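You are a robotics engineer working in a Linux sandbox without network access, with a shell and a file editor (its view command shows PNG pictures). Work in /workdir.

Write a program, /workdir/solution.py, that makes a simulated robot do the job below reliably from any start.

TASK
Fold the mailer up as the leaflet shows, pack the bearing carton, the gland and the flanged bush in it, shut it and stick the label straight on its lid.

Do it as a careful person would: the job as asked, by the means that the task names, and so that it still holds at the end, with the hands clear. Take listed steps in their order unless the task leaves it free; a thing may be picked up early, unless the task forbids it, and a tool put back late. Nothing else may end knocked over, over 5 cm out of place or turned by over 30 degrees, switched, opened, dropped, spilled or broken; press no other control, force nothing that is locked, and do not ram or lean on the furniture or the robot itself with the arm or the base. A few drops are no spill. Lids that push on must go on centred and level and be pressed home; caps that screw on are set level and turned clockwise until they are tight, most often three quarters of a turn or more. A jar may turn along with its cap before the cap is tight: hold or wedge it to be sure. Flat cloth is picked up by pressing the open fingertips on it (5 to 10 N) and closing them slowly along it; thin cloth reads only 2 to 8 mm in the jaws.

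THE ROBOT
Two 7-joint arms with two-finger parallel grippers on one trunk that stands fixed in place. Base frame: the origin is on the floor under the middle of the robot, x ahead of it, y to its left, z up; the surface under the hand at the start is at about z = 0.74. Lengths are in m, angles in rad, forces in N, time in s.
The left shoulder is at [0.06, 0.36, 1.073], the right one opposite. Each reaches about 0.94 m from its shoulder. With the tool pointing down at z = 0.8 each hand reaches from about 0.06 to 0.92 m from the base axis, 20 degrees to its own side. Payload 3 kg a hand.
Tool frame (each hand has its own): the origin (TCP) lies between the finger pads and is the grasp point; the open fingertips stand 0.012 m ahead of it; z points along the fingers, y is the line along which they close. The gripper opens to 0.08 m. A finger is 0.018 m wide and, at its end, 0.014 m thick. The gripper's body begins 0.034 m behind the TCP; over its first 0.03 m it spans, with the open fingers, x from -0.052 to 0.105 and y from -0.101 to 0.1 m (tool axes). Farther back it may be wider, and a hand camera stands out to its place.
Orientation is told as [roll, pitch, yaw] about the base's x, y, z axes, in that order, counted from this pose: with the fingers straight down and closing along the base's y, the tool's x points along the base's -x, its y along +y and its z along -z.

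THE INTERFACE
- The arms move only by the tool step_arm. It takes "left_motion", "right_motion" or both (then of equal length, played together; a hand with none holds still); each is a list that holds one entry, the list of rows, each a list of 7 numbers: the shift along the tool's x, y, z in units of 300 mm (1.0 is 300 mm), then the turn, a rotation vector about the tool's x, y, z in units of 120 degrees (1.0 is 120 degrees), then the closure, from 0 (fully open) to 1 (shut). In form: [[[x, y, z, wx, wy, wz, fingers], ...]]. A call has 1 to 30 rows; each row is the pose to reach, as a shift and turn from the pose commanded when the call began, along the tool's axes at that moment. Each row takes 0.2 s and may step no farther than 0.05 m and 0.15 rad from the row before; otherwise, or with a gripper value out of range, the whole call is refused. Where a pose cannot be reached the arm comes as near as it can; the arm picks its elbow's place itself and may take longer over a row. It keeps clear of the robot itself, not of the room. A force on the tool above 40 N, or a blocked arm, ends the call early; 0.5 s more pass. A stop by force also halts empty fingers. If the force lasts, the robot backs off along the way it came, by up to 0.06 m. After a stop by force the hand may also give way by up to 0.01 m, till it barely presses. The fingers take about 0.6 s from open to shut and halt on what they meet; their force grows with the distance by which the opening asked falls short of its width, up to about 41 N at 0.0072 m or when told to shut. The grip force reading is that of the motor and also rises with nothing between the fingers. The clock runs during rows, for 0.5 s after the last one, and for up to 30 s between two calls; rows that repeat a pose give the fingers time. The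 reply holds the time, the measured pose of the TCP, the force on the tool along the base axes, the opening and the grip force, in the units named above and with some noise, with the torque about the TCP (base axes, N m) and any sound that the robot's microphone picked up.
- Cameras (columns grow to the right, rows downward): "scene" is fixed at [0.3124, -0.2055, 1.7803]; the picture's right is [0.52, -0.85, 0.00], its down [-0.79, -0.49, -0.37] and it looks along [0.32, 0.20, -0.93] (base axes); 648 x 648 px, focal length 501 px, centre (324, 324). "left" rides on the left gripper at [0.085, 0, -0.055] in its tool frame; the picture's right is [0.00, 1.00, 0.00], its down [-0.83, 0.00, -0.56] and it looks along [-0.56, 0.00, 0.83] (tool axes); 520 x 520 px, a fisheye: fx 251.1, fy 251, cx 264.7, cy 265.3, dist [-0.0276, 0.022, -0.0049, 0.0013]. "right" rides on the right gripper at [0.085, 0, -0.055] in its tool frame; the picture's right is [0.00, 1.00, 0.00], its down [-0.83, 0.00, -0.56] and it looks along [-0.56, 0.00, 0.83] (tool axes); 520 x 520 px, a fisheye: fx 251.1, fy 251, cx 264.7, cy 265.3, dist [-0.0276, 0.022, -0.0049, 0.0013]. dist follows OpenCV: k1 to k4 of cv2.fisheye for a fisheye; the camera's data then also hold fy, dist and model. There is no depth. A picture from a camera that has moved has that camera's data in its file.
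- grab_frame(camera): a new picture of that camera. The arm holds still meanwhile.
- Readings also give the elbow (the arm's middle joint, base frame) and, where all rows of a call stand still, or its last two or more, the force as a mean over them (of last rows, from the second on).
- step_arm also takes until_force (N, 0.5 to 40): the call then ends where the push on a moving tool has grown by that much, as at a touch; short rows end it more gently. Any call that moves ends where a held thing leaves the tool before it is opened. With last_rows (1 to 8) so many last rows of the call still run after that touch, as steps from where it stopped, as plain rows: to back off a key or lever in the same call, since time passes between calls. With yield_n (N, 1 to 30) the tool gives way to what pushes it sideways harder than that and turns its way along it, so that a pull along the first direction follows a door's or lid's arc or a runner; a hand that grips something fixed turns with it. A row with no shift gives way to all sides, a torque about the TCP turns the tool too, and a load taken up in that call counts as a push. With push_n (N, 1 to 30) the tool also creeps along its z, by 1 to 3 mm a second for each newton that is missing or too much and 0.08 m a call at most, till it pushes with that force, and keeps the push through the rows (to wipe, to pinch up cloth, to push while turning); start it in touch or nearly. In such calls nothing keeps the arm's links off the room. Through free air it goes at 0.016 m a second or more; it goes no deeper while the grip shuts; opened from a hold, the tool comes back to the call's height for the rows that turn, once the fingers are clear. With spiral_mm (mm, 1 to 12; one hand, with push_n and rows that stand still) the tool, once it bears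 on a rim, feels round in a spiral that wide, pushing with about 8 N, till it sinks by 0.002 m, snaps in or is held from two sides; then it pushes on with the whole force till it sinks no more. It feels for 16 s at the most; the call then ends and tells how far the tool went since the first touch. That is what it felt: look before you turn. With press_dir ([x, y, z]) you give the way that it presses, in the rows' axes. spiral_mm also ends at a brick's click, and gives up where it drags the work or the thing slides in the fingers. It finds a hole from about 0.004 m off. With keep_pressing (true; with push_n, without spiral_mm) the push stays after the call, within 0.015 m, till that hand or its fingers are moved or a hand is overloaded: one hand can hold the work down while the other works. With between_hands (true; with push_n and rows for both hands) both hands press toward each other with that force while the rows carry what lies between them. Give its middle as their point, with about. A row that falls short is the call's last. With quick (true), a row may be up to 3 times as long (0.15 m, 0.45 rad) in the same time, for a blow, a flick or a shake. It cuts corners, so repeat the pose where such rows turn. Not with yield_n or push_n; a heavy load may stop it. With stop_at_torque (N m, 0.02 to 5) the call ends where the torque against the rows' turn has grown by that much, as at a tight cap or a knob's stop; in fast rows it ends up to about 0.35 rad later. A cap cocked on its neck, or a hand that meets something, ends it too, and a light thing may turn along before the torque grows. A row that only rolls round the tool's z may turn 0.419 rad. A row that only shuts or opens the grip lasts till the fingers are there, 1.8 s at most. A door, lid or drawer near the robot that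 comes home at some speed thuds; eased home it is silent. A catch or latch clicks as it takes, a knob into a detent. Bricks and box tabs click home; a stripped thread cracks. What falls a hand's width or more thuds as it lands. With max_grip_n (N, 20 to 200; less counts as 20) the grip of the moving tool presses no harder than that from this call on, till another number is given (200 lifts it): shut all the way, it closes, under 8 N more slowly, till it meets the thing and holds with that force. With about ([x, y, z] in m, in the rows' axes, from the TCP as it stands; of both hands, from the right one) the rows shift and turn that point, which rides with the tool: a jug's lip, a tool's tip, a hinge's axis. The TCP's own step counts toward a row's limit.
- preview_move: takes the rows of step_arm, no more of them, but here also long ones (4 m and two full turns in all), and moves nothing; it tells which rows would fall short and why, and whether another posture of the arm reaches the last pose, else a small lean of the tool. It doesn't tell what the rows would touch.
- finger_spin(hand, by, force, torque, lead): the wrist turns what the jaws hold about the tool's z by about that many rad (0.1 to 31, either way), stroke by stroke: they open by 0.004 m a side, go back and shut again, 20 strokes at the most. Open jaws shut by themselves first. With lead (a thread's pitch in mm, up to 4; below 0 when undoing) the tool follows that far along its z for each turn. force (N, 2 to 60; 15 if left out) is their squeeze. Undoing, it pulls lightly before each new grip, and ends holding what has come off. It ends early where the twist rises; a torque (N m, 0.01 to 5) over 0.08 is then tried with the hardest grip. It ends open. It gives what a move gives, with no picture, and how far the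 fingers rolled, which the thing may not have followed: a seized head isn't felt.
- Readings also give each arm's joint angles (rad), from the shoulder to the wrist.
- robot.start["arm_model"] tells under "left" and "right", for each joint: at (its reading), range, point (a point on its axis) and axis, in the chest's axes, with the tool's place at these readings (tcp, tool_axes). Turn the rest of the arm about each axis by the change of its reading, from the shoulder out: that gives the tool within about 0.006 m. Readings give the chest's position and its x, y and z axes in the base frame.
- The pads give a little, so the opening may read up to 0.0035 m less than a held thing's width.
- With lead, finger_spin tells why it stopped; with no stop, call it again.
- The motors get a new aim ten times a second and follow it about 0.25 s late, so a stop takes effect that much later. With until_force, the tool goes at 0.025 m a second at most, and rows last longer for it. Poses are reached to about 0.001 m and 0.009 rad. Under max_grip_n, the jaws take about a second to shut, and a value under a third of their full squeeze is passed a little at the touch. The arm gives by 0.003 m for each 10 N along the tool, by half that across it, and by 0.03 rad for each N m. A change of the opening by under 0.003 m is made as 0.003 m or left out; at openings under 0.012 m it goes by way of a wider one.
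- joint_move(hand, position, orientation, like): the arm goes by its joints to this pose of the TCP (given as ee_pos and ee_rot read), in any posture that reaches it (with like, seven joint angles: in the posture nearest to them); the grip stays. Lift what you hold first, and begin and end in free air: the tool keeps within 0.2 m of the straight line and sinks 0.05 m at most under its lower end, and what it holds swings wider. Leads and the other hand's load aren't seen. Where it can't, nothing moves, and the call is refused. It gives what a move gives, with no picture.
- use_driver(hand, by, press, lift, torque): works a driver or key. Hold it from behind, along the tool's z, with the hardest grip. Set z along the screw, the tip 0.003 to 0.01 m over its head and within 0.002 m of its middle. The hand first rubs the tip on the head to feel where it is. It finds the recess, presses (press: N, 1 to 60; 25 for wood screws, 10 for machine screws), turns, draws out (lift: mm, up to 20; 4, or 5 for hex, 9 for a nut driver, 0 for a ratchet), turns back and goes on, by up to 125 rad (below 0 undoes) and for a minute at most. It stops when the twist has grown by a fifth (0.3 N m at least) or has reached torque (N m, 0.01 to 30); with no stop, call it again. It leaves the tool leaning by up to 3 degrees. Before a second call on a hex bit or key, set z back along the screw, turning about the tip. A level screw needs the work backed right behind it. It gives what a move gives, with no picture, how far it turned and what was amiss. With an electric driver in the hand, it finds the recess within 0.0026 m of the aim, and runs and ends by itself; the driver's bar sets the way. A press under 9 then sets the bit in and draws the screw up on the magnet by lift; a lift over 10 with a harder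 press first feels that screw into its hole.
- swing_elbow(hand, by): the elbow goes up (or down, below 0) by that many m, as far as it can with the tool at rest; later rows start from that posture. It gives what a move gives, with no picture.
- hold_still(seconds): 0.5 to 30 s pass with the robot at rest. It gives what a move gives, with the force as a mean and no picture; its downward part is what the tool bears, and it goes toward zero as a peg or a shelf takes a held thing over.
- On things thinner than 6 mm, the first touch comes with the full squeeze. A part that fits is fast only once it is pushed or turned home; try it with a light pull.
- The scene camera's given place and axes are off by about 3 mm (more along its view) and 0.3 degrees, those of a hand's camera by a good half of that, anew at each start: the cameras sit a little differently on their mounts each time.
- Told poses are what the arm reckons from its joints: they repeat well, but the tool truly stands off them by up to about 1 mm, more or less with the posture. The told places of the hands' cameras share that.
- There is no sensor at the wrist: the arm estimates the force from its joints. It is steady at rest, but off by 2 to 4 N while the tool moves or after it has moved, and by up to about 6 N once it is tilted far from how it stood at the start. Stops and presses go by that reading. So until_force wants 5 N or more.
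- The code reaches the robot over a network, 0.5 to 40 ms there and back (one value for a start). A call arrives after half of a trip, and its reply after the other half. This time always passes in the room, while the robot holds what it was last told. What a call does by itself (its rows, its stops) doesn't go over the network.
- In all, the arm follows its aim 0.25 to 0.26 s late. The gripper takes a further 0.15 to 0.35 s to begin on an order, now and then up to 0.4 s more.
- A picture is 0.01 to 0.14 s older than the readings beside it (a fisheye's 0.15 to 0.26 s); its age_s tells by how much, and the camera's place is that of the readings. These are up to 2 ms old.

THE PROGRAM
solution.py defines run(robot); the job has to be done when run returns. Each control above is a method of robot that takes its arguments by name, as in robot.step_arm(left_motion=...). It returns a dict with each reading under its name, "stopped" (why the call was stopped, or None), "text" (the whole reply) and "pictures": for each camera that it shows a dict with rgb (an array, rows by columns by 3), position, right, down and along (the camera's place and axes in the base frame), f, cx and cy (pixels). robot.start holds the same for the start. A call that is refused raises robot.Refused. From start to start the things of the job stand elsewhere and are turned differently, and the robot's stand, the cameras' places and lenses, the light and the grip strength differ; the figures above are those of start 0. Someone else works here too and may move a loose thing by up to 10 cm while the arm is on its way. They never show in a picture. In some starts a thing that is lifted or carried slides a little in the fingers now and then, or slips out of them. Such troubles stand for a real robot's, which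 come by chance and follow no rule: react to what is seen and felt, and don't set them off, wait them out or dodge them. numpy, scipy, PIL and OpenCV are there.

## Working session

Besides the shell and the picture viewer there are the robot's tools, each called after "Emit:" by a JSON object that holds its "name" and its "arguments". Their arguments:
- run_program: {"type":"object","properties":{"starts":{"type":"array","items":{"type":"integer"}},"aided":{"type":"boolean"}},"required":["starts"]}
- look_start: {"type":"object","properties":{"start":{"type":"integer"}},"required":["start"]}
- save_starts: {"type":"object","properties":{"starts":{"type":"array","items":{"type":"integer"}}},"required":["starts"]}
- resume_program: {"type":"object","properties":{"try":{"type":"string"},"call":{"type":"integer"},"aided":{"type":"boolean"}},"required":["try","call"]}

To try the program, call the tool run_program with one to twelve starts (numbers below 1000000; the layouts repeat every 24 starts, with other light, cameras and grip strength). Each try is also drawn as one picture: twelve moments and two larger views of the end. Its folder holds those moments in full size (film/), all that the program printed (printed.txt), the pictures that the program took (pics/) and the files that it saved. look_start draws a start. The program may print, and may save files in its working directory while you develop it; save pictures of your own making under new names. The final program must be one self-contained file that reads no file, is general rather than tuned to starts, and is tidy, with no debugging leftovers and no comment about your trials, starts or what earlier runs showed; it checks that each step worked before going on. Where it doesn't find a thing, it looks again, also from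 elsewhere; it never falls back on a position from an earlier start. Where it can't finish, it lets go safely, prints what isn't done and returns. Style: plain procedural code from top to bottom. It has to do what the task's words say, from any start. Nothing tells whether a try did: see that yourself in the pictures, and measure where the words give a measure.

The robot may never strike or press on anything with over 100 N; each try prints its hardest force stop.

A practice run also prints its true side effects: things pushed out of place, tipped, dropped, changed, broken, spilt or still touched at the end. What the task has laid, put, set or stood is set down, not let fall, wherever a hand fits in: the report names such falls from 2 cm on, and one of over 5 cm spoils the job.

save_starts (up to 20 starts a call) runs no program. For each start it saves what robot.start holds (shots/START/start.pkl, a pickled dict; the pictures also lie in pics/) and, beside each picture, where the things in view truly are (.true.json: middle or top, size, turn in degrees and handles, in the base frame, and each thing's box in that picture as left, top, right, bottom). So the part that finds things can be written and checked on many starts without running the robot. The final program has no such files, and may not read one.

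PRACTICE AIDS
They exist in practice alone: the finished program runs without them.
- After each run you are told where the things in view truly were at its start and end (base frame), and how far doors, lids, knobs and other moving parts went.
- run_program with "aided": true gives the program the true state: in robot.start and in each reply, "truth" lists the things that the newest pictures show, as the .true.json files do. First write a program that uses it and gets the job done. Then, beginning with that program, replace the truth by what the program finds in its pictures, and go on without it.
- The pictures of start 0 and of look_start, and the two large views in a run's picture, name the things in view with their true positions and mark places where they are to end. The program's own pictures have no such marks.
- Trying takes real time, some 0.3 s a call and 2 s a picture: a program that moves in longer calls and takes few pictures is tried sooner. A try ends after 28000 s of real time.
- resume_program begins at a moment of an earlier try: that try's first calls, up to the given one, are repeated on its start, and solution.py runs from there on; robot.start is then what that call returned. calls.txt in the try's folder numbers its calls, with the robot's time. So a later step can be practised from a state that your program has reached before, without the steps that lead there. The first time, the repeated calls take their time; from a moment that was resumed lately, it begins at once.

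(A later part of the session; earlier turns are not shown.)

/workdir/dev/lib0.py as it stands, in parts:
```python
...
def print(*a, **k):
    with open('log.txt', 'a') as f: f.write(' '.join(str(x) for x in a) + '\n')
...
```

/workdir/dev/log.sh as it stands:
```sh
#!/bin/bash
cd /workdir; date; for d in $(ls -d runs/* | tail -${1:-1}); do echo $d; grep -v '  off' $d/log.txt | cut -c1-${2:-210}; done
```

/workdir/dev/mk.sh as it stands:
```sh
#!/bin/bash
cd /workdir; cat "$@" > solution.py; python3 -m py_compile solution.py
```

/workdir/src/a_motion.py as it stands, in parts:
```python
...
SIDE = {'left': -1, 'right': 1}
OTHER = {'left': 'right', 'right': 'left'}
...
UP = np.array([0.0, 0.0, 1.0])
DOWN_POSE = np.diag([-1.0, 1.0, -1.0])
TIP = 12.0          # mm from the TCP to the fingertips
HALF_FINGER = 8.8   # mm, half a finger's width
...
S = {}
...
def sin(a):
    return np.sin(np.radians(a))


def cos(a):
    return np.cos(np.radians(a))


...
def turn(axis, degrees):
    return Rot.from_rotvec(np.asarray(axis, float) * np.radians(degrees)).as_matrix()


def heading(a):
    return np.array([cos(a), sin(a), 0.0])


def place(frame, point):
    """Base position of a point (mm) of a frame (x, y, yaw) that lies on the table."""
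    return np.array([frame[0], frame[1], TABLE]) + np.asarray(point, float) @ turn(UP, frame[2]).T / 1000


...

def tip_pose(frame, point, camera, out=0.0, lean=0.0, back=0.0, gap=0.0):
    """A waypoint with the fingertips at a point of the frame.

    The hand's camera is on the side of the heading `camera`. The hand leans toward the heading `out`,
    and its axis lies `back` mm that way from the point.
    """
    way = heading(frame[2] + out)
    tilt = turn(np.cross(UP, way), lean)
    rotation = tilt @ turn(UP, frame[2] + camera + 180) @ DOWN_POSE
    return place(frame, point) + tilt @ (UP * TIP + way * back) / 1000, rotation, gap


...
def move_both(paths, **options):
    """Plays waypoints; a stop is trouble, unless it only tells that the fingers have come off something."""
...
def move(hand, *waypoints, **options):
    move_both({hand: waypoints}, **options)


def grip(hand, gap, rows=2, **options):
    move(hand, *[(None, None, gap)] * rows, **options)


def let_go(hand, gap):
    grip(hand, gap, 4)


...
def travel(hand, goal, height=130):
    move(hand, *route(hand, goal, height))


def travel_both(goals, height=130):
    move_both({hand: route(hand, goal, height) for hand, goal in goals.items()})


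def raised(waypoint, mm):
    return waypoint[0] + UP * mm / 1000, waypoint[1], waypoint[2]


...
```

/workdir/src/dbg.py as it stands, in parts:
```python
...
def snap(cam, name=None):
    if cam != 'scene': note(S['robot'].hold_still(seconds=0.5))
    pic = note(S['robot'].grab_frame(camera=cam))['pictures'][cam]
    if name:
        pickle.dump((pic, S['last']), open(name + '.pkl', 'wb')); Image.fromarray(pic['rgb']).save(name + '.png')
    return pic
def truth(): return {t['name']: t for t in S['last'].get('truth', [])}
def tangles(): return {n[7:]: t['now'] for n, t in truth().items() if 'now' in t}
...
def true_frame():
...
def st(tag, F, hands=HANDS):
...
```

```bash
cd /workdir; cat dev/e6.py; echo; cat dev/e5.py | head -40; cut -c1-200 runs/031_start4/log.txt
```

```text
def fing(X,Y,z,lean,gap):
    R=T([-sd(lean),0,-cd(lean)],[0,-1,0]); s=np.sign((R.T@D(1,0,0))[1])
    return at(P(X,Y,z),R,[0,s*gap/2,12]),R,1-gap/80
def inner(X,Y,z,lean,gap,back):
    R=T([-sd(lean),0,-cd(lean)],[0,-1,0]); s=np.sign((R.T@D(1,0,0))[1])
    return at(P(X,Y,z),R,[0,-s*(gap/2+back),12]),R,1-gap/80
def side(b,t,i,r,off=0):
    a=b+t+i
    return (98.3+65*cd(b)+6.7*cd(b+t)+r*cd(a)+off*sd(a), 1.5+65*sd(b)+6.7*sd(b+t)+r*sd(a)-off*cd(a))
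def tq(): print('     T',np.round(S['M'][1].T@S['last']['right_wrist_torque'],2))
def main(robot):
    snap('right','a0'); snap('scene','s0'); setM(); S['grip']['left']=1; Y=15
    p,R=measured('left'); go('left',p+[0,0,0.004],R,1); snap('scene','s0'); setM(); st('start')
    for b in (15,25,40,55,70,84):
        W=[]
        for bb in (b-7,b):
            l=float(np.clip(90-bb-18,-8,38)); x,z=side(bb,8,8,61,1.5); W.append(fing(x-19*sd(l),Y,z-19*cd(l),l,80))
        play({'right':W},step=0.01); st('b%d'%b)
        if b==40: snap('right','a1')
    W=[]
    for bb in (70,55,40):
        l=float(np.clip(90-bb-8,-8,30)); x,z=side(bb,2,2,61,1.5); W.append(fing(x-19*sd(l),Y,z-19*cd(l),l,80))
    play({'right':W+[fing(235,Y,160,20,80)]},step=0.015); st('rest')
    play({'right':[inner(215,Y,140,20,40,14),inner(215,Y,80,20,40,14)]})
    W=[]
    for b in (45,55,65,75,85,90):
        x,z=side(b,4,4,61,1.5); W.append(inner(x,Y,z-20,15,40,14))
    play({'right':W},step=0.012); st('up')
    for a in (110,130,150,170,185,200,215,230,245,260,270):
        be=a-90; t=min(be*0.85,90); l=15 if a<=185 else 15*(270-a)/85
        x,z=side(90,t,be-t,40,1.5); g=50 if a<180 else (100.3-x)/cd(l)
        play({'right':[inner(x,Y,z,l,g,14 if a<180-l else 0)]},step=0.008); st('a%d g%.0f'%(a,g))
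        if a==170: snap('right','a2')
    p,R=S['cmd']['right']
    play({'right':[(p,R,1)]*4},max_grip_n=20); st('squeeze'); snap('scene','s1')
    play({'right':[(p,R,0.5)]*4+[(p+[0,0,0.08],R,0.5)]}); st('open'); snap('right','a3')
    play({'left':[(None,None,0.5)]*4}); st('free'); snap('left','a4')

def Rm(axis,a): return Rot.from_rotvec(D(*axis)*np.radians(a)).as_matrix()
def fing(X,Y,z,lean,gap):
    R=T([-sd(lean),0,-cd(lean)],[0,-1,0]); s=np.sign((R.T@D(1,0,0))[1])
    return at(P(X,Y,z),R,[0,s*gap/2,12]),R,1-gap/80
def side(b,be,r,off=0):
    a=b+be
    return (98.3+65*cd(b)+6.7*cd(b+be/2)+r*cd(a)+off*sd(a), 1.5+65*sd(b)+6.7*sd(b+be/2)+r*sd(a)-off*cd(a))
def grip(b,be,Y,r=41):
    x,z=side(b,be,r); return fing(x,Y,z,90-b-be,0)
def main(robot):
    snap('right','a0'); snap('scene','s0'); setM(); st('start')
    p,R=measured('left'); S['cmd']['left']=(p,R); S['grip']['left']=1
    go('left',p+np.array([0.0,0.19,0.001]),step=0.015); snap('scene','s0'); setM(); st('moved')
    p0,R0=measured('left'); p0=p0-[0,0,0.003]
    Q=Rm((0,-1,0),6); c=P(-200,0,0); Y=35
    play({'left':[(c+Q@(p0-c)+[0,0,0.003],Q@R0,1)],'right':[fing(250,Y,80,38,80)]}); snap('right','a1'); st('tilted'); print(truth()['mailer right inner wall']['handles'])
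    play({'right':[fing(246,Y,13,38,80),fing(218,Y,13,38,80)]},step=0.012)
    go('left',p0,R0,step=0.008); st('under')
    W=[]
    for b,be,l in ((8,20,36),(10,35,33),(12,46,32)):
        x,z=side(b,be,61,1.5); W.append(fing(x-19*sd(l),Y,z-19*cd(l),l,80))
    play({'right':W},step=0.01); st('arc')
    x,z=side(12,46,42,1.5)
    play({'right':[fing(x,Y,z,32,g) for g in (65,50,35,20,5)]+[grip(12,46,Y)]*3}); st('pinch')
    play({'right':[grip(b,be,Y) for b,be in ((25,40),(40,35),(55,30),(70,25),(84,20))]},step=0.015); st('base')
    play({'right':[grip(b,be,Y) for b,be in ((70,35),(55,50),(40,70),(25,90),(10,105),(0,118))]},step=0.015); st('beta')
    W=[]
    for be,l,g in ((118,-28,12),(120,-20,30),(122,-10,45),(125,0,55),(140,0,55),(155,0,55),(168,0,55),(176,0,55)):
        x,z=side(0,be,41,1.5); W.append(fing(x,Y,z,l,g))
    play({'right':W},step=0.008); st('flat')
    W=[]
    for b,be in ((2,160),(6,140),(12,120),(18,100),(20,80)):
        x,z=side(b,be,41,1.5); W.append(fing(x,Y,z,0,55))
    play({'right':W+[fing(200,Y,130,0,55)]},step=0.01); st('rest'); snap('scene','s1'); snap('right','a2')
start R [95.2 14.8 40.8] F [1.6 2.2 4.6] g10.5 M [0.0, 0.0, -0.0] [90.4, 74.1, 106.1, 90.1, 89.9] []
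g20 R [95.2 14.6 40.7] F [-0.8  3.6  3.7] g10.7 M [-0.0, -0.1, -0.2] [90.4, 74.9, 105.3, 90.1, 89.9] []
down3 R [95.  14.8 40.7] F [ 0.8  1.8 10. ] g10.7 M [-0.1, 0.1, -0.0] [90.4, 75.1, 105.1, 90.1, 89.9] []
  off right [0.1 0.2 5.8] 0.006 []
down6 R [95.  14.9 40.6] F [ 3.1 -1.6 18. ] g10.7 M [-0.1, 0.0, -0.0] [90.4, 75.8, 104.4, 90.1, 90.0] []
  off right [0.1 0.2 7. ] 0.008 ['heard: click, click']
down8 R [95.  14.9 39.8] F [ 4.  -0.3 21.4] g10.7 M [-0.1, 0.0, -0.0] [90.4, 80.2, 100.2, 90.1, 89.9] ['heard: click, click']
  off right [0.5 0.3 8.3] 0.011 []
down10 R [94.9 15.3 39.1] F [ 6.  -2.3 24. ] g10.7 M [-0.1, 0.0, -0.0] [90.4, 80.2, 100.1, 90.1, 89.9] []
```

```bash
cd /workdir; git init -q 2>/dev/null; mv src/b_fold.py dev/old_b_fold.py; cat > src/c_fold.py <<'E'


# ---------------------------------------------------------------- folding

WALL_HINGE, WALL_HEIGHT = 59.0, 64.5
EAR_HINGE, EAR_LENGTH = 94.9, 55.0
SIDE_HINGE = 98.3
MID = 1.5           # mm, half the card's thickness
PINCH_X, PINCH_ROLL = 72.0, 20.0


def outward(hand):
    return 90 - 90 * SIDE[hand]


def front_pose(frame, hand, point, tilt, roll, gap, offset=(0, 0, 0)):
    """A hand whose fingers close across the front wall: tilted toward the robot, and rolled to its own side.

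    The offset (mm: outward, toward the lid, along the fingers) names the place in the hand that lies at the point.
    """
    lean = turn(UP, frame[2]) @ turn((1, 0, 0), tilt) @ turn((0, 1, 0), roll * SIDE[hand])
    return place(frame, point) - lean @ (np.multiply(offset, (SIDE[hand], 1, -1))) / 1000, lean @ turn(UP, outward(hand) + 180) @ DOWN_POSE, gap


def front_point(hand, angle, radius, outside=0.0):
    return (SIDE[hand] * PINCH_X, -WALL_HINGE - radius * cos(angle) - outside * sin(angle), MID + radius * sin(angle) - outside * cos(angle))


def pinch_pose(frame, hand, angle=90, radius=52, gap=0):
    return front_pose(frame, hand, front_point(hand, angle, radius), 90 - angle, PINCH_ROLL, gap)


def tipped(frame, holder, angle, waypoint):
    """A waypoint that goes along when the mailer is tipped about the floor's edge on the holding hand's side."""
    pivot = place(frame, (SIDE[holder] * SIDE_HINGE, 0, 0))
    tip = turn(heading(frame[2] + 90), SIDE[holder] * angle)
    return pivot + tip @ (waypoint[0] - pivot), tip @ waypoint[1], waypoint[2]


def lift_front_edge(frame, bite):
    """The left hand holds the lid down; a right finger pad drags the front edge up, and then rolls and slips under it."""
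    def pad(y, z, tilt=2.5, roll=0, depth=0):
        return front_pose(frame, 'right', (PINCH_X - 7, y, z), tilt, roll, 80, (-7, -40, TIP - depth))

    def edge(z):
        return -WALL_HINGE - WALL_HEIGHT + bite + 0.05 * z + z * z / 500
    holder = tip_pose(frame, (-20, 170, 3), -90)
    travel_both({'left': raised(holder, 12), 'right': pad(-131, 12)}, 90)
    move_both({'left': [raised(holder, 3)], 'right': [pad(-130, 3)]}, step=4)
    move_both({'left': [raised(holder, -4.5)], 'right': [pad(-129, -0.8)]}, step=1.7)
    move('right', pad(edge(0), -0.8), step=2); st('bite', frame)
    move('right', *[pad(edge(z), z) for z in range(3, 34, 3)], *[pad(edge(33), 33, 2.5, roll) for roll in (5, 10, 15, 20)],
         *[pad(edge(33), 33, tilt, 20) for tilt in range(5, 41, 5)], *[pad(edge(33), 33, 40, 20, depth) for depth in (3, 6, 9, 12, 15)])
    st('under', frame)


def hold_floor(frame, hand):
    over = tip_pose(frame, (60 * SIDE[hand], 10, 3), outward(hand), outward(hand), 24, -HALF_FINGER)
    move(hand, raised(S['aim'][hand], 50))
    travel(hand, raised(over, 30), 60)
    move(hand, raised(over, 4), step=6)
    move(hand, raised(over, -4), step=1.7)


def raise_front_wall(frame):
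    """With the floor held, the right pad under the front wall pushes it up; then the fingers take it and stand it upright."""
    def pushing(angle, gap=80):
        return front_pose(frame, 'right', front_point('right', angle, WALL_HEIGHT, MID), min(40, 90 - angle), PINCH_ROLL, gap,
                          (0, -gap / 2, TIP - 22))
    hold_floor(frame, 'left'); st('floor', frame)
    move('right', *[pushing(angle) for angle in (34, 42, 50, 60)], step=6); st('pushed', frame)
    move('right', *[pushing(60, gap) for gap in (65, 50, 35, 20, 8)], *[pinch_pose(frame, 'right', 60)] * 3, max_grip_n=200); st('pinched', frame)
    move('left', raised(S['aim']['left'], 90))
    move('right', *[pinch_pose(frame, 'right', angle) for angle in (70, 80, 90)], step=6); st('upright', frame)


def take_front_wall(frame, hand):
    travel(hand, pinch_pose(frame, hand, 90, 90, 30), 120)
    move(hand, pinch_pose(frame, hand, gap=30), step=12)
    grip(hand, 0, 3, max_grip_n=200); st('taken', frame)


def leave_front_wall(frame, hand):
    let_go(hand, 30)
    move(hand, pinch_pose(frame, hand, 90, 120, 30))


def fold_front_ear(frame, hand):
    """The shut fingers sweep the upright front wall's ear round, nearly onto the wall; it springs back to square."""
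    side = SIDE[hand]

    def sweep(angle, z=40):
        ahead = MID + 9.3 * abs(sin(angle)) + 17 * abs(cos(angle))
        point = (side * (EAR_HINGE + 38 * cos(angle) + ahead * sin(angle)), -WALL_HINGE + 38 * sin(angle) - ahead * cos(angle), z)
        return tip_pose(frame, point, outward(hand), outward(hand), 20)
    travel(hand, sweep(-15, 75), 100)
    move(hand, sweep(-15), *[sweep(angle) for angle in range(0, 166, 15)], sweep(172), sweep(176), sweep(176), step=14); st('swept', frame)
    move(hand, *[sweep(angle) for angle in (160, 140, 120, 100, 80)], sweep(80, 90), step=20); st('rest', frame)


def back_ear_pose(frame, hand, angle, lean, under=0.0, radius=EAR_LENGTH):
    """The shut fingers' inner side touches the flat back wall's ear at a radius, with the tips `under` mm beyond that."""
    reach = radius * cos(angle) + MID * sin(angle) - under * sin(lean)
    z = MID + radius * sin(angle) - MID * cos(angle) - under * cos(lean)
    return tip_pose(frame, (SIDE[hand] * (EAR_HINGE + reach), 84, z), outward(hand), outward(hand), lean, HALF_FINGER)


def fold_back_ear(frame, hand):
    """The other hand tips the blank so that the fingers get under the back ear, and they fold it right over."""
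    holder = OTHER[hand]
    hold = pinch_pose(frame, holder)

    def ear(tip, *pose):
        return tipped(frame, holder, tip, back_ear_pose(frame, hand, *pose))
    travel(hand, ear(8, 0, 33, 0, EAR_LENGTH + 30), 100)
    move(holder, tipped(frame, holder, 8, hold), swing=3); st('tipped', frame)
    move(hand, ear(8, 0, 33, 17, EAR_LENGTH + 12), ear(8, 0, 33, 17, EAR_LENGTH + 1), step=8)
    steps = [(8, 8, 33, 16), (8, 18, 33, 14), (8, 28, 33, 12), (6, 38, 31, 11), (3, 50, 28, 11), (0, 62, 20, 11)]
    move_both({hand: [ear(*step) for step in steps], holder: [tipped(frame, holder, step[0], hold) for step in steps]}, step=8); st('ear up', frame)
    over = [ear(0, angle, 0, 0, EAR_LENGTH - 11) for angle in (90, 105, 120, 135, 150, 162, 171, 176, 176)]
    move(hand, ear(0, 76, 10, 11), *over, step=12); st('over', frame)
    move(hand, *over[4::-1], ear(0, 80, 0, -30), step=20); st('rest', frame)


def raise_back_wall(frame):
    """The right hand takes the standing back ear and swings the back wall up by it."""
    def holding(angle, gap=0):
        point = (EAR_HINGE, WALL_HINGE + 38 * cos(angle) - 46 * sin(angle), MID + 38 * sin(angle) + 46 * cos(angle))
        return tip_pose(frame, point, -90, -90, 27 * angle / 90 - 10, gap=gap, depth=TIP)
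    travel('right', raised(holding(0, 44), 35), 110)
    move('right', holding(0, 44), step=12)
    grip('right', 0, 3, max_grip_n=20); st('ear held', frame)
    for top in (30, 60, 92):
        move('right', *[holding(angle) for angle in np.linspace(top - 25, top, 6)], step=6); st('back %d' % top, frame)


def clamp_pose(frame, gap=0):
    """The left hand holds the front wall so deep that its body presses the back ear down, which keeps the back wall up."""
    return front_pose(frame, 'left', front_point('left', 91, 36), -3.5, PINCH_ROLL, gap)


def clamp_walls(frame):
    grip('left', 14, 3)
    move('left', raised(clamp_pose(frame, 14), 6), step=4)
    move('left', clamp_pose(frame, 14), step=1.5); st('clamp', frame)
    grip('left', 0, 3, max_grip_n=200); st('clamped', frame)
    let_go('right', 30)
    move('right', raised(S['aim']['right'], 70)); st('right off', frame)
E
python3 - <<'E'
s=open('/workdir/src/a_motion.py').read()
s=s.replace('''def tip_pose(frame, point, camera, out=0.0, lean=0.0, back=0.0, gap=0.0):
    """A waypoint with the fingertips at a point of the frame.
''','''def tip_pose(frame, point, camera, out=0.0, lean=0.0, back=0.0, gap=0.0, depth=0.0):
    """A waypoint with the fingertips at a point of the frame, or `depth` mm beyond it.
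''').replace("(UP * TIP + way * back)","(UP * (TIP - depth) + way * back)")
open('/workdir/src/a_motion.py','w').write(s)
E
cat > src/t1.py <<'E'
def see():
    snap('scene'); snap('left'); snap('right'); return true_frame()
def main():
    F=see()
    lift_front_edge(F,2.5)
    if tangles().get('front wall',0)>-90: snap('right')
    raise_front_wall(F); snap('left'); st('seen',F)
    fold_front_ear(F,'left'); snap('left')
    fold_back_ear(F,'left'); snap('scene','s1')
E
dev/mk.sh src/a_motion.py src/b_carry.py src/c_fold.py src/dbg.py src/t1.py
```

```text
(no output)
```

Emit:
{"name": "resume_program", "arguments": {"try": "048_start4", "call": 32, "aided": true}}

```text
start 4: the program ran to its end; ended at 112 s after 34 calls; force stops 0; side effects: none; picture: runs/049_start4/film.png
truly, at the start (base frame, m): mailer middle [0.451, -0.084, 0.741], turned -91.0 degrees; bearing carton middle [0.571, 0.138, 0.748], turned 106.0 degrees; mailer inside top [0.455, -0.084, 0.743], turned -91.0 degrees; gland middle [0.397, 0.25, 0.748], turned 152.0 degrees; flanged bush middle [0.311, 0.153, 0.749], turned 173.0 degrees; label middle [0.534, -0.365, 0.815], turned -95.0 degrees; mailer right inner wall middle [0.447, -0.286, 0.741], turned to 0.0 degrees (shut 90.0, open 0.0); mailer right wall top middle [0.447, -0.25, 0.741], turned to 0.0 degrees (shut 90.0, open 0.0); label feeder middle [0.576, -0.369, 0.777], turned -95.0 degrees; mailer right outer wall middle [0.448, -0.215, 0.741], turned to -0.0 degrees (shut 90.0, open 0.0); mailer right back ear middle [0.539, -0.207, 0.741], turned to 0.0 degrees (shut 90.0, open 0.0); mailer left lid wing middle [0.636, 0.023, 0.741], turned to 0.0 degrees (shut 90.0, open 0.0); mailer left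 back ear middle [0.544, 0.036, 0.741], turned to 0.0 degrees (shut 90.0, open 0.0); mailer left inner wall middle [0.456, 0.118, 0.741], turned to 0.0 degrees (shut 90.0, open 0.0); mailer right front ear middle [0.358, -0.203, 0.741], turned to -0.0 degrees (shut 90.0, open 0.0); mailer left wall top middle [0.455, 0.083, 0.741], turned to 0.0 degrees (shut 90.0, open 0.0)
truly, at the end (base frame, m): mailer middle [0.452, 0.068, 0.742], turned -89.0 degrees; bearing carton middle [0.61, 0.299, 0.748], turned 106.0 degrees; mailer inside top [0.456, 0.068, 0.743], turned -89.0 degrees; gland middle [0.409, 0.42, 0.748], turned 152.0 degrees; flanged bush middle [0.529, 0.38, 0.749], turned 173.0 degrees; label middle [0.534, -0.365, 0.815], turned -95.0 degrees; mailer right front ear middle [0.364, -0.055, 0.742], turned to 0.1 degrees (shut 90.0, open 0.0); mailer front wall middle [0.361, 0.066, 0.742], turned to 0.7 degrees (shut 90.0, open 0.0); mailer left back ear middle [0.54, 0.191, 0.742], turned to 0.2 degrees (shut 90.0, open 0.0); mailer right outer wall middle [0.454, -0.063, 0.742], turned to 0.0 degrees (shut 90.0, open 0.0); mailer right wall top middle [0.455, -0.099, 0.742], turned to 0.0 degrees (shut 90.0, open 0.0); mailer left outer wall middle [0.45, 0.199, 0.742], turned to 0.0 degrees (shut 90.0, open 0.0); mailer left wall top middle [0.449, 0.235, 0.742], turned to -0.0 degrees (shut 90.0, open 0.0); mailer left lid wing middle [0.632, 0.182, 0.742], turned to 0.0 degrees (shut 90.0, open 0.0); mailer back wall middle [0.544, 0.069, 0.741], turned to -0.0 degrees (shut 90.0, open 0.0); mailer left inner wall middle [0.448, 0.27, 0.742], turned to -0.0 degrees (shut 90.0, open 0.0)
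truly, parts that move: mailer right inner wall turns from 90 (shut) to 0 (open) degrees: 0 at the start, 0 to 0 on the way, -0 at the end; mailer right wall top turns from 90 (shut) to 0 (open) degrees: 0 at the start, 0 to 0 on the way, 0 at the end; mailer right outer wall turns from 90 (shut) to 0 (open) degrees: -0 at the start, -0 to -0 on the way, 0 at the end; mailer right back ear turns from 90 (shut) to 0 (open) degrees: 0 at the start, 0 to 0 on the way, 0 at the end; mailer left lid wing turns from 90 (shut) to 0 (open) degrees: 0 at the start, 0 to 0 on the way, 0 at the end; mailer left back ear turns from 90 (shut) to 0 (open) degrees: 0 at the start, 0 to 0.2 on the way, 0.2 at the end; mailer left inner wall turns from 90 (shut) to 0 (open) degrees: 0 at the start, 0 to 0 on the way, -0 at the end; mailer right front ear turns from 90 (shut) to 0 (open) degrees: -0 at the start, -0 to 0.1 on the way, 0.1 at the end
```

```bash
cd /workdir; dev/log.sh 1 300
```

```text
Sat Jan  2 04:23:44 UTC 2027
runs/049_start4
bite t65 L(-19.1 171.3 14.7) F(-2 -1 9) g0.0 R(71.4 -82.9 13.9) F(2 -3 2) g80.0 M(0.1 1.3 0.0) 
under t72 L(-19.7 172.0 15.0) F(-3 0 9) g0.0 R(70.1 -82.6 55.3) F(2 2 1) g79.5 M(1.1 3.1 0.6) 
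floor t80 L(-57.4 10.5 17.6) F(-3 -2 11) g0.0 R(69.7 -82.7 55.4) F(-1 2 -2) g79.5 M(1.2 2.5 0.6) 
pushed t82 L(-57.4 10.5 17.6) F(-4 -3 13) g0.0 R(67.1 -52.3 69.7) F(1 -0 -0) g79.5 M(1.2 2.5 0.6) 
pinched t85 L(-57.4 10.5 17.6) F(-3 -2 11) g0.0 R(71.2 -84.6 47.1) F(1 3 -0) g0.0 M(1.2 2.5 0.6) 
upright t88 L(-56.9 10.3 103.6) F(-2 -2 -0) g0.0 R(71.3 -58.0 54.0) F(-1 1 -1) g0.0 M(1.2 2.5 0.6) 
seen t89 L(-56.8 10.3 103.6) F(-2 -2 0) g0.0 R(71.5 -58.1 53.9) F(-1 1 -1) g0.0 M(1.2 2.5 0.6) 
swept t96 L(-62.9 -37.5 51.7) F(-1 -0 -0) g0.0 R(71.0 -58.7 53.9) F(3 3 -2) g0.0 M(1.2 2.4 0.6) 
rest t99 L(-119.4 -23.9 101.2) F(-3 -1 1) g0.0 R(71.0 -58.6 53.8) F(3 4 -2) g0.0 M(1.2 2.5 0.6) 
tipped t103 L(-189.9 84.2 45.9) F(-2 -2 -0) g0.0 R(78.8 -58.1 57.6) F(2 0 -1) g0.0 M(1.2 2.4 0.6) 
ear up t107 L(-131.1 84.0 47.2) F(-1 -2 1) g0.0 R(71.7 -58.5 54.2) F(2 2 0) g0.0 M(1.2 2.4 0.6) 
over t110 L(-59.1 83.9 18.1) F(-3 -1 2) g0.0 R(71.4 -58.7 54.3) F(3 3 -1) g0.0 M(1.3 2.4 0.6) 
rest t112 L(-114.7 84.1 97.1) F(-1 -3 -2) g0.0 R(71.4 -58.7 54.2) F(4 2 -0) g0.0 M(1.2 2.4 0.6) 
```

```bash
cd /workdir; python3 - <<'E'
s=open('/workdir/src/c_fold.py').read()
a=s.index("    holder = tip_pose(frame, (-20, 170, 3), -90)"); b=s.index("def hold_floor")
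s=s[:a]+'''    holder = tip_pose(frame, (40, 170, 3), -90, gap=80)
    travel_both({'left': raised(holder, 12), 'right': pad(-131, 12)}, 90)
    move_both({'left': [raised(holder, 3)], 'right': [pad(-130, 3)]}, step=4)
    move_both({'left': [raised(holder, -5.5)], 'right': [pad(-129, -0.8)]}, step=1.7)
    move('right', pad(edge(0), -0.8), step=2); st('bite', frame)
    move('right', *[pad(edge(z), z) for z in range(3, 34, 3)]); st('lift %s' % hz(), frame)
    move('right', *[pad(edge(33) + roll / 30, 33, 2.5, roll) for roll in (5, 10, 15, 20)]); st('roll %s' % hz(), frame)
    move('right', *[pad(edge(33) + 0.7 + tilt / 30, 33, tilt, 20) for tilt in range(5, 41, 5)]); st('tilt %s' % hz(), frame)
    move('right', *[pad(edge(33) + 2, 33, 40, 20, depth) for depth in (3, 6, 9, 12, 15)]); st('under %s' % hz(), frame)


'''+s[b:]
open('/workdir/src/c_fold.py','w').write(s)
E
cat >> src/dbg.py <<'E'
def hz():
    t=truth().get('mailer front wall')
    return t and round((t['handles'][0][2] if 'handles' in t else t['centre'][2])*1000-741.5,1)
def see():
    snap('scene'); snap('left'); snap('right'); return true_frame()
E
cat > src/t1.py <<'E'
def main():
    F=see()
    lift_front_edge(F,2.5)
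    if hz()<10: return
    raise_front_wall(F); snap('left'); st('seen',F)
    fold_front_ear(F,'left'); snap('left')
    fold_back_ear(F,'left'); snap('scene','s1')
E
dev/mk.sh src/a_motion.py src/b_carry.py src/c_fold.py src/dbg.py src/t1.py
```

```text
(no output)
```

Emit:
{"name": "resume_program", "arguments": {"try": "048_start4", "call": 32, "aided": true}}

```text
start 4: the program ran to its end; ended at 74 s after 13 calls; force stops 0; side effects: sp box lid is still touched; sp box right dust is still touched; picture: runs/050_start4/film.png
truly, at the start (base frame, m): mailer middle [0.451, -0.084, 0.741], turned -91.0 degrees; bearing carton middle [0.571, 0.138, 0.748], turned 106.0 degrees; mailer inside top [0.455, -0.084, 0.743], turned -91.0 degrees; gland middle [0.397, 0.25, 0.748], turned 152.0 degrees; flanged bush middle [0.311, 0.153, 0.749], turned 173.0 degrees; label middle [0.534, -0.365, 0.815], turned -95.0 degrees; mailer right inner wall middle [0.447, -0.286, 0.741], turned to 0.0 degrees (shut 90.0, open 0.0); mailer right wall top middle [0.447, -0.25, 0.741], turned to 0.0 degrees (shut 90.0, open 0.0); label feeder middle [0.576, -0.369, 0.777], turned -95.0 degrees; mailer right outer wall middle [0.448, -0.215, 0.741], turned to -0.0 degrees (shut 90.0, open 0.0); mailer right back ear middle [0.539, -0.207, 0.741], turned to 0.0 degrees (shut 90.0, open 0.0); mailer left lid wing middle [0.636, 0.023, 0.741], turned to 0.0 degrees (shut 90.0, open 0.0); mailer left back ear middle [0.544, 0.036, 0.741], turned to 0.0 degrees (shut 90.0, open 0.0); mailer left inner wall middle [0.456, 0.118, 0.741], turned to 0.0 degrees (shut 90.0, open 0.0); mailer right front ear middle [0.358, -0.203, 0.741], turned to -0.0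 degrees (shut 90.0, open 0.0); mailer left wall top middle [0.455, 0.083, 0.741], turned to 0.0 degrees (shut 90.0, open 0.0)
truly, at the end (base frame, m): mailer middle [0.453, 0.069, 0.742], turned -90.0 degrees; bearing carton middle [0.61, 0.299, 0.748], turned 106.0 degrees; mailer inside top [0.457, 0.069, 0.743], turned -90.0 degrees; gland middle [0.409, 0.42, 0.748], turned 152.0 degrees; flanged bush middle [0.529, 0.38, 0.749], turned 173.0 degrees; label middle [0.534, -0.365, 0.815], turned -95.0 degrees; mailer lid middle [0.634, 0.07, 0.741], turned to 0.2 degrees (shut 90.0, open 0.0); mailer right lid wing middle [0.635, -0.041, 0.742], turned to 0.0 degrees (shut 90.0, open 0.0); mailer right front ear middle [0.363, -0.053, 0.742], turned to 0.1 degrees (shut 90.0, open 0.0); mailer back wall middle [0.544, 0.07, 0.742], turned to -0.3 degrees (shut 90.0, open 0.0); mailer front wall middle [0.362, 0.069, 0.742], turned to 0.9 degrees (shut 90.0, open 0.0); mailer tuck flap middle [0.72, 0.071, 0.741], turned to 0.0 degrees (shut 90.0, open 0.0); mailer right back ear middle [0.544, -0.051, 0.742], turned to 0.0 degrees (shut 90.0, open 0.0); mailer right outer wall middle [0.454, -0.062, 0.742], turned to 0.0 degrees (shut 90.0, open 0.0); mailer right wall top middle [0.454, -0.098, 0.742], turned to -0.0 degrees (shut 90.0, open 0.0); mailer left lid wing middle [0.634, 0.181, 0.742], turned to 0.0 degrees (shut 90.0, open 0.0)
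truly, parts that move: mailer right inner wall turns from 90 (shut) to 0 (open) degrees: 0 at the start, 0 to 0 on the way, 0 at the end; mailer right wall top turns from 90 (shut) to 0 (open) degrees: 0 at the start, 0 to 0 on the way, -0 at the end; mailer right outer wall turns from 90 (shut) to 0 (open) degrees: -0 at the start, -0 to -0 on the way, 0 at the end; mailer right back ear turns from 90 (shut) to 0 (open) degrees: 0 at the start, 0 to 0 on the way, 0 at the end; mailer left lid wing turns from 90 (shut) to 0 (open) degrees: 0 at the start, 0 to 0 on the way, 0 at the end; mailer left back ear turns from 90 (shut) to 0 (open) degrees: 0 at the start, 0 to 0.2 on the way, 0.2 at the end; mailer left inner wall turns from 90 (shut) to 0 (open) degrees: 0 at the start, 0 to 0 on the way, 0 at the end; mailer right front ear turns from 90 (shut) to 0 (open) degrees: -0 at the start, -0 to 0.1 on the way, 0.1 at the end
```

```bash
cd /workdir; dev/log.sh 1 300
```

```text
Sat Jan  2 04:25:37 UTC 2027
runs/050_start4
bite t65 L(41.3 171.1 14.7) F(-3 -1 10) g79.8 R(70.8 -83.2 14.0) F(1 -1 2) g80.0 M(0.4 1.1 -0.0) 
lift 27.5 t68 L(41.2 172.1 14.8) F(-1 2 8) g79.8 R(71.0 -79.6 46.4) F(-0 -4 -2) g80.0 M(0.6 3.0 -0.0) tilt8 bw=4 lid=4
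roll 22.5 t69 L(40.9 173.0 15.0) F(-2 4 8) g80.0 R(74.5 -79.1 43.8) F(2 -4 1) g80.0 M(-0.1 4.2 -0.1) tilt7 bw=4 lid=3
tilt 0.5 t72 L(40.9 171.5 14.8) F(-3 1 8) g80.0 R(74.3 -89.2 66.7) F(2 3 -2) g80.0 M(-0.2 3.2 -0.1) 
under 0.5 t74 L(40.9 171.5 14.8) F(-4 -0 9) g80.0 R(69.3 -80.3 55.2) F(2 0 -1) g80.0 M(-0.2 3.2 -0.1) 
```

```bash
cd /workdir; python3 - <<'E'
s=open('/workdir/src/c_fold.py').read()
s=s.replace("def front_pose(frame, hand, point, tilt, roll, gap, offset=(0, 0, 0)):","def front_pose(frame, hand, point, tilt, roll, gap, offset=(0, 0, 0), twist=0.0):")
s=s.replace("lean = turn(UP, frame[2]) @ turn((1, 0, 0), tilt)","lean = turn(UP, frame[2] + twist) @ turn((1, 0, 0), tilt)")
s=s.replace('''    def pad(y, z, tilt=2.5, roll=0, depth=0):
        return front_pose(frame, 'right', (PINCH_X - 7, y, z), tilt, roll, 80, (-7, -40, TIP - depth))
''','''    def pad(y, z, roll=0, twist=-6, tilt=2.5, depth=0):
        return front_pose(frame, 'right', (PINCH_X - 8.5, y, z + 1.5), tilt, roll, 80, (-8.5, -40, TIP - 1.5 - depth), twist)
''')
a=s.index("    move('right', *[pad(edge(33) + roll / 30"); b=s.index("def hold_floor")
s=s[:a]+'''    move('right', *[pad(edge(33) + roll / 40, 33, roll) for roll in (6, 12, 18, 24)]); st('roll %s' % hz(), frame)
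    move('right', *[pad(edge(33) + 0.6, 33, 24, twist) for twist in (-3, 0, 3)]); st('twist %s' % hz(), frame)
    move('right', *[pad(edge(33) + 0.6 + tilt / 40, 33, 24, 3, tilt) for tilt in range(5, 41, 5)]); st('tilt %s' % hz(), frame)
    move('right', *[pad(edge(33) + 1.6, 33, 24, 3, 40, depth) for depth in (3, 6, 9, 12)]); st('under %s' % hz(), frame)


'''+s[b:]
open('/workdir/src/c_fold.py','w').write(s)
E
dev/mk.sh src/a_motion.py src/b_carry.py src/c_fold.py src/dbg.py src/t1.py
```

```text
(no output)
```

Emit:
{"name": "resume_program", "arguments": {"try": "048_start4", "call": 32, "aided": true}}

```text
start 4: the program ran to its end; ended at 74 s after 14 calls; force stops 0; side effects: sp box lid is still touched; sp box right dust is still touched; picture: runs/051_start4/film.png
truly, at the start (base frame, m): mailer middle [0.451, -0.084, 0.741], turned -91.0 degrees; bearing carton middle [0.571, 0.138, 0.748], turned 106.0 degrees; mailer inside top [0.455, -0.084, 0.743], turned -91.0 degrees; gland middle [0.397, 0.25, 0.748], turned 152.0 degrees; flanged bush middle [0.311, 0.153, 0.749], turned 173.0 degrees; label middle [0.534, -0.365, 0.815], turned -95.0 degrees; mailer right inner wall middle [0.447, -0.286, 0.741], turned to 0.0 degrees (shut 90.0, open 0.0); mailer right wall top middle [0.447, -0.25, 0.741], turned to 0.0 degrees (shut 90.0, open 0.0); label feeder middle [0.576, -0.369, 0.777], turned -95.0 degrees; mailer right outer wall middle [0.448, -0.215, 0.741], turned to -0.0 degrees (shut 90.0, open 0.0); mailer right back ear middle [0.539, -0.207, 0.741], turned to 0.0 degrees (shut 90.0, open 0.0); mailer left lid wing middle [0.636, 0.023, 0.741], turned to 0.0 degrees (shut 90.0, open 0.0); mailer left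 back ear middle [0.544, 0.036, 0.741], turned to 0.0 degrees (shut 90.0, open 0.0); mailer left inner wall middle [0.456, 0.118, 0.741], turned to 0.0 degrees (shut 90.0, open 0.0); mailer right front ear middle [0.358, -0.203, 0.741], turned to -0.0 degrees (shut 90.0, open 0.0); mailer left wall top middle [0.455, 0.083, 0.741], turned to 0.0 degrees (shut 90.0, open 0.0)
truly, at the end (base frame, m): mailer middle [0.451, 0.069, 0.742], turned -90.0 degrees; bearing carton middle [0.61, 0.299, 0.748], turned 106.0 degrees; mailer inside top [0.455, 0.069, 0.743], turned -90.0 degrees; gland middle [0.409, 0.42, 0.748], turned 152.0 degrees; flanged bush middle [0.529, 0.38, 0.749], turned 173.0 degrees; label middle [0.534, -0.365, 0.815], turned -95.0 degrees; mailer lid middle [0.633, 0.07, 0.741], turned to 0.2 degrees (shut 90.0, open 0.0); mailer right lid wing middle [0.634, -0.041, 0.742], turned to 0.0 degrees (shut 90.0, open 0.0); mailer right front ear middle [0.362, -0.053, 0.742], turned to 0.1 degrees (shut 90.0, open 0.0); mailer front wall middle [0.36, 0.068, 0.742], turned to 0.8 degrees (shut 90.0, open 0.0); mailer back wall middle [0.543, 0.07, 0.742], turned to -0.4 degrees (shut 90.0, open 0.0); mailer tuck flap middle [0.719, 0.071, 0.741], turned to 0.0 degrees (shut 90.0, open 0.0); mailer right back ear middle [0.542, -0.052, 0.742], turned to 0.0 degrees (shut 90.0, open 0.0); mailer right outer wall middle [0.452, -0.062, 0.742], turned to 0.0 degrees (shut 90.0, open 0.0); mailer right wall top middle [0.452, -0.098, 0.742], turned to 0.0 degrees (shut 90.0, open 0.0); mailer left lid wing middle [0.632, 0.181, 0.742], turned to 0.0 degrees (shut 90.0, open 0.0)
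truly, parts that move: mailer right inner wall turns from 90 (shut) to 0 (open) degrees: 0 at the start, 0 to 0 on the way, 0 at the end; mailer right wall top turns from 90 (shut) to 0 (open) degrees: 0 at the start, 0 to 0 on the way, 0 at the end; mailer right outer wall turns from 90 (shut) to 0 (open) degrees: -0 at the start, -0 to -0 on the way, 0 at the end; mailer right back ear turns from 90 (shut) to 0 (open) degrees: 0 at the start, 0 to 0 on the way, 0 at the end; mailer left lid wing turns from 90 (shut) to 0 (open) degrees: 0 at the start, 0 to 0 on the way, 0 at the end; mailer left back ear turns from 90 (shut) to 0 (open) degrees: 0 at the start, 0 to 0.2 on the way, 0.2 at the end; mailer left inner wall turns from 90 (shut) to 0 (open) degrees: 0 at the start, 0 to 0 on the way, 0 at the end; mailer right front ear turns from 90 (shut) to 0 (open) degrees: -0 at the start, -0 to 0.1 on the way, 0.1 at the end
```

```bash
cd /workdir; dev/log.sh 1 300
```

```text
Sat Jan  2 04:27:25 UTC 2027
runs/051_start4
bite t65 L(41.2 171.3 14.8) F(-2 0 10) g80.0 R(75.0 -84.4 13.9) F(1 -2 2) g80.0 M(0.4 0.6 0.0) 
lift 26.5 t68 L(41.3 172.0 14.8) F(-2 -0 8) g80.0 R(74.9 -80.8 46.3) F(-1 -4 -2) g80.0 M(0.4 2.8 -0.1) tilt8 bw=4 lid=4
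roll 0.5 t69 L(41.2 172.3 14.8) F(-3 -1 10) g80.0 R(78.2 -77.8 43.2) F(2 1 2) g80.0 M(0.4 2.3 -0.0) 
twist 0.5 t70 L(41.2 172.1 14.8) F(-3 -1 9) g80.0 R(72.7 -76.6 43.0) F(1 1 -0) g80.0 M(0.2 2.1 -0.1) 
tilt 0.5 t73 L(41.1 171.5 14.8) F(-2 -2 8) g80.0 R(73.3 -87.6 66.3) F(2 1 -2) g80.0 M(-0.0 1.5 -0.1) 
under 0.5 t74 L(41.1 171.5 14.8) F(-2 -2 9) g80.0 R(68.4 -80.8 56.9) F(1 -0 2) g80.0 M(-0.0 1.5 -0.1) 
```

```bash
cd /workdir; python3 - <<'E'
import pickle,numpy as np
L=pickle.load(open('dev/layouts.pkl','rb'))
for i in (1,21,13):
    m=L[i]['mailer']; t=L[i].get('mailer front wall')
    if t:
        y=np.radians(m['yaw']); R=np.array([[np.cos(y),np.sin(y)],[-np.sin(y),np.cos(y)]])
        print(t, [R@(np.array(h[:2])-m['centre'][:2])*1000 for h in t['handles']])
E
grep -l "lift" runs/0[12]*/log.txt | while read f; do echo $f; grep -E "^(low|lift|roll|tilt|slide)" $f | cut -c1-170; done | tail -40
```

```text
runs/011_start4/log.txt
runs/012_start4/log.txt
runs/014_start4/log.txt
runs/024_start28/log.txt
low | L [0.4, 170.0, 14.7] F[-2.0, -2.4, 7.3] g79.9 | R [67.4, -84.0, 14.3] F[1.5, -6.3, 3.9] g79.9 | M[0.1, 0.2, 0.0] z2 t0 |  
lift 26.5
roll 21.5
runs/024_start52/log.txt
low | L [0.4, 170.4, 15.0] F[-1.1, -0.3, 7.7] g80.0 | R [66.6, -83.6, 14.0] F[0.4, -2.3, 4.6] g80.0 | M[0.2, 0.5, 0.0] z2 t0 |  
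lift 27.5
roll 21.5
runs/024_start76/log.txt
low | L [0.6, 170.6, 15.3] F[-2.7, -0.4, 6.6] g80.0 | R [66.8, -83.4, 14.5] F[-0.2, -3.9, 5.8] g80.0 | M[0.2, 0.4, 0.0] z2 t0 |  
lift 26.5
roll 21.5Traceback (most recent call last):
  File "<stdin>", line 7, in <module>
KeyError: 'handles'
```

```bash
cd /workdir; cat runs/024_start28/log.txt runs/024_start52/log.txt | cut -c1-220; python3 - <<'E'
import pickle,numpy as np,glob
for f in ('runs/048_start4/s1.pkl',):
    pic,last=pickle.load(open(f,'rb'))
    for t in last['truth']:
        if t['name'] in ('mailer','mailer front wall','mailer lid','mailer tuck flap'): print(t)
E
grep -v "^$" runs/011_start4/log.txt runs/012_start4/log.txt runs/014_start4/log.txt | cut -c1-200 | head -50
```

```text
low | L [0.4, 170.0, 14.7] F[-2.0, -2.4, 7.3] g79.9 | R [67.4, -84.0, 14.3] F[1.5, -6.3, 3.9] g79.9 | M[0.1, 0.2, 0.0] z2 t0 |  
lift 26.5
roll 21.5
SHORT ['right hand out of reach, approached as far as the arm can: row 4 (row 4: joint 6 at its end (1 is at the shoulder); short by 0.003 m and 0.07 rad)']
ABORT
  off left [ 0.1 -0.4  4. ] 0.003 []
low | L [0.4, 170.4, 15.0] F[-1.1, -0.3, 7.7] g80.0 | R [66.6, -83.6, 14.0] F[0.4, -2.3, 4.6] g80.0 | M[0.2, 0.5, 0.0] z2 t0 |  
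lift 27.5
roll 21.5
SHORT ['right hand out of reach, approached as far as the arm can: row 4 (row 4: joint 6 at its end (1 is at the shoulder); short by 0.003 m and 0.07 rad)']
ABORT
{'name': 'mailer', 'centre': [0.45, 0.069, 0.742], 'size': [0.196, 0.118, 0.003], 'yaw': -90.0, 'tilt': 0, 'foot_top_z': [0.74, 0.743]}
{'name': 'mailer front wall', 'centre': [0.358, 0.068, 0.742], 'moves': 'turns', 'axis': [-0.01, 1.0, 0.0], 'pivot': [0.391, 0.069, 0.742], 'now': -0.0, 'shut_open': [90.0, 0.0]}
runs/011_start4/log.txt:side -0.7 2 0.35 0 11
runs/011_start4/log.txt:  off left [1.1 0.7 3.8] 0.005 []
runs/011_start4/log.txt: low | L [-0.8, 171.8, 14.8] F[-0.8, -1.5, 5.7] g80.0 | R [25.5, -131.3, 11.9] F[-0.0, -3.1, 0.8] g0.0 | M[0.2, 1.1, 0.1] z2 t0 |  
runs/011_start4/log.txt: lift | L [-0.9, 171.8, 14.8] F[-2.0, -0.3, 5.2] g80.0 | R [24.9, -120.3, 41.1] F[1.1, 3.5, -2.0] g0.0 | M[0.5, 2.5, 0.4] z2 t0 |  
runs/011_start4/log.txt:side -0.7 2 0.35 0 12.5
runs/011_start4/log.txt: low | L [-0.6, 171.3, 14.8] F[0.1, 0.1, 7.6] g80.0 | R [25.0, -131.6, 12.2] F[1.2, -1.1, 1.9] g0.0 | M[0.5, 1.1, 0.0] z2 t0 |  
runs/011_start4/log.txt: lift | L [-0.8, 171.5, 14.8] F[-0.4, -0.7, 6.3] g80.0 | R [24.7, -120.3, 41.9] F[2.0, 0.6, -0.7] g0.0 | M[0.5, 2.2, 0.2] z2 t0 |  
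runs/011_start4/log.txt:side -0.7 2 0.35 35 11
runs/011_start4/log.txt: low | L [-0.2, 170.9, 14.7] F[-3.1, -2.8, 9.7] g80.0 | R [25.1, -131.6, 11.9] F[2.7, -3.9, 3.1] g0.0 | M[0.4, 1.1, -0.0] z2 t0 |  
runs/011_start4/log.txt: lift | L [-0.5, 171.8, 14.8] F[-2.3, -1.2, 8.4] g80.0 | R [24.9, -124.8, 34.8] F[0.7, 1.9, 0.4] g0.0 | M[0.8, 2.5, 0.3] z2 t0 |  
runs/011_start4/log.txt:side -0.7 2 0.15 0 11
runs/011_start4/log.txt: low | L [0.0, 171.6, 14.7] F[-1.5, -0.5, 7.7] g80.0 | R [24.9, -131.3, 12.1] F[1.1, -1.9, -0.1] g0.0 | M[0.3, 1.3, 0.0] z2 t0 |  
runs/011_start4/log.txt: lift | L [-0.1, 172.1, 14.7] F[-0.6, 0.5, 5.3] g80.0 | R [25.6, -125.7, 41.4] F[-1.2, 0.9, -0.5] g0.0 | M[0.9, 2.1, 0.3] z2 t0 |  
runs/011_start4/log.txt:pad -0.7 2 0.35 0 11
runs/011_start4/log.txt: low | L [0.5, 171.3, 14.7] F[-1.0, -0.5, 6.7] g80.0 | R [25.4, -83.4, 14.1] F[0.8, -2.1, -0.2] g80.0 | M[0.5, 0.9, 0.0] z2 t0 |  
runs/011_start4/log.txt: lift | L [0.2, 172.0, 15.0] F[-2.3, 2.8, 6.7] g80.0 | R [24.9, -71.3, 43.4] F[2.5, 1.2, -1.1] g80.0 | M[0.7, 5.8, 0.3] z2 t0 |  
runs/011_start4/log.txt:pad -0.7 2 0.35 0 12.5
runs/011_start4/log.txt: low | L [-0.2, 171.4, 14.8] F[-0.8, -1.6, 5.2] g80.0 | R [25.3, -82.9, 14.1] F[0.6, -2.7, 0.7] g80.0 | M[0.1, 1.4, 0.1] z2 t0 |  
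runs/011_start4/log.txt: lift | L [-0.4, 171.5, 14.8] F[-2.0, -2.2, 4.5] g80.0 | R [24.9, -71.5, 44.2] F[0.5, 1.7, -1.5] g80.0 | M[0.1, 4.7, 0.2] z2 t0 |  
runs/011_start4/log.txt:pad -0.7 2 0.35 35 11
runs/011_start4/log.txt: low | L [0.1, 171.2, 14.8] F[-1.2, -1.1, 6.7] g80.0 | R [25.2, -83.2, 14.1] F[1.2, -2.2, 2.9] g80.0 | M[0.3, 1.1, 0.1] z2 t0 |  
runs/011_start4/log.txt:  off right [-4.4  0.2  0.1] 0.017 []
runs/011_start4/log.txt: lift | L [-0.4, 172.3, 14.8] F[0.5, 2.0, 6.6] g80.0 | R [24.8, -90.0, 64.1] F[-0.8, -5.4, -1.0] g80.0 | M[-0.3, 7.6, 0.1] z13 t8 | bw=4 fw=2 lid=3 
runs/011_start4/log.txt:pad -0.7 2 0.15 35 11
runs/011_start4/log.txt: low | L [0.3, 171.5, 14.7] F[-1.5, -0.3, 6.6] g80.0 | R [25.1, -83.4, 14.2] F[-0.2, -3.4, -0.4] g80.0 | M[0.2, 0.9, -0.0] z2 t0 | fw=1 
runs/011_start4/log.txt: lift | L [0.2, 172.4, 14.8] F[-1.5, 2.0, 6.2] g80.0 | R [24.7, -92.1, 64.2] F[-0.3, 2.4, -0.4] g80.0 | M[-0.3, 3.1, -0.1] z16 t9 | bw=4 fw=1 lid=4 
runs/012_start4/log.txt:  off left [-0.   0.   6.6] 0.003 []
runs/012_start4/log.txt: low | L [-114.7, 0.5, 16.8] F[-3.5, -4.9, 19.2] g80.0 | R [25.4, -83.1, 14.1] F[-1.5, -3.7, 0.2] g80.0 | M[0.2, 1.0, 0.2] z2 t0 |  
runs/012_start4/log.txt: lift | L [-115.0, 1.3, 16.5] F[-2.7, -3.9, 18.6] g80.0 | R [24.8, -74.4, 60.7] F[1.7, 0.2, -2.7] g80.0 | M[0.2, 2.1, 0.4] z2 t0 | fw=1 
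runs/012_start4/log.txt:  off left [0.1 0.3 6.8] 0.003 []
runs/012_start4/log.txt: low | L [-115.3, 0.6, 16.7] F[-2.6, -4.4, 18.0] g80.0 | R [25.1, -82.6, 13.9] F[0.3, -3.4, -1.6] g80.0 | M[0.2, 1.4, 0.2] z2 t0 | fw=1 
runs/012_start4/log.txt: lift | L [-114.8, 1.5, 16.5] F[-1.2, -3.6, 17.9] g80.0 | R [25.6, -75.0, 61.0] F[1.2, 1.9, -0.6] g80.0 | M[0.2, 2.4, 0.4] z2 t0 | fw=1 
runs/012_start4/log.txt:  off left [0.5 0.  6.8] 0.003 []
runs/012_start4/log.txt: low | L [-114.9, 0.9, 16.8] F[-4.1, -5.6, 19.7] g80.0 | R [24.6, -83.4, 13.8] F[2.7, -7.9, 5.0] g80.0 | M[-0.1, 0.4, 0.1] z2 t0 | fw=1 
runs/012_start4/log.txt: lift | L [-114.7, 1.9, 16.7] F[-2.1, -3.3, 16.7] g80.0 | R [25.2, -74.5, 60.5] F[1.1, 0.4, -1.6] g80.0 | M[0.2, 2.4, 0.6] z1 t0 | fw=1 
runs/014_start4/log.txt:  off left [0.5 0.1 4.2] 0.004 []
runs/014_start4/log.txt: lift | L [0.1, 171.6, 14.9] F[-0.9, -0.0, 8.2] g80.0 | R [24.9, -95.5, 95.9] F[0.5, 1.1, -3.0] g80.0 | M[0.9, 2.0, 0.2] z2 t0 |  
runs/014_start4/log.txt:  off left [ 0.4 -0.3  4.2] 0.003 []
runs/014_start4/log.txt: lift | L [0.2, 171.6, 14.6] F[-2.9, 0.2, 9.0] g80.0 | R [24.7, -95.7, 95.9] F[-0.3, 2.5, -2.1] g80.0 | M[0.9, 2.3, 0.2] z2 t0 |  
runs/014_start4/log.txt:  off left [ 0.5 -0.2  4.3] 0.002 []
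runs/014_start4/log.txt: lift | L [-0.6, 171.8, 14.9] F[-2.1, -0.5, 7.5] g80.0 | R [25.1, -96.1, 96.3] F[0.4, 2.5, -1.8] g80.0 | M[0.0, 4.3, 0.2] z2 t0 |  
```

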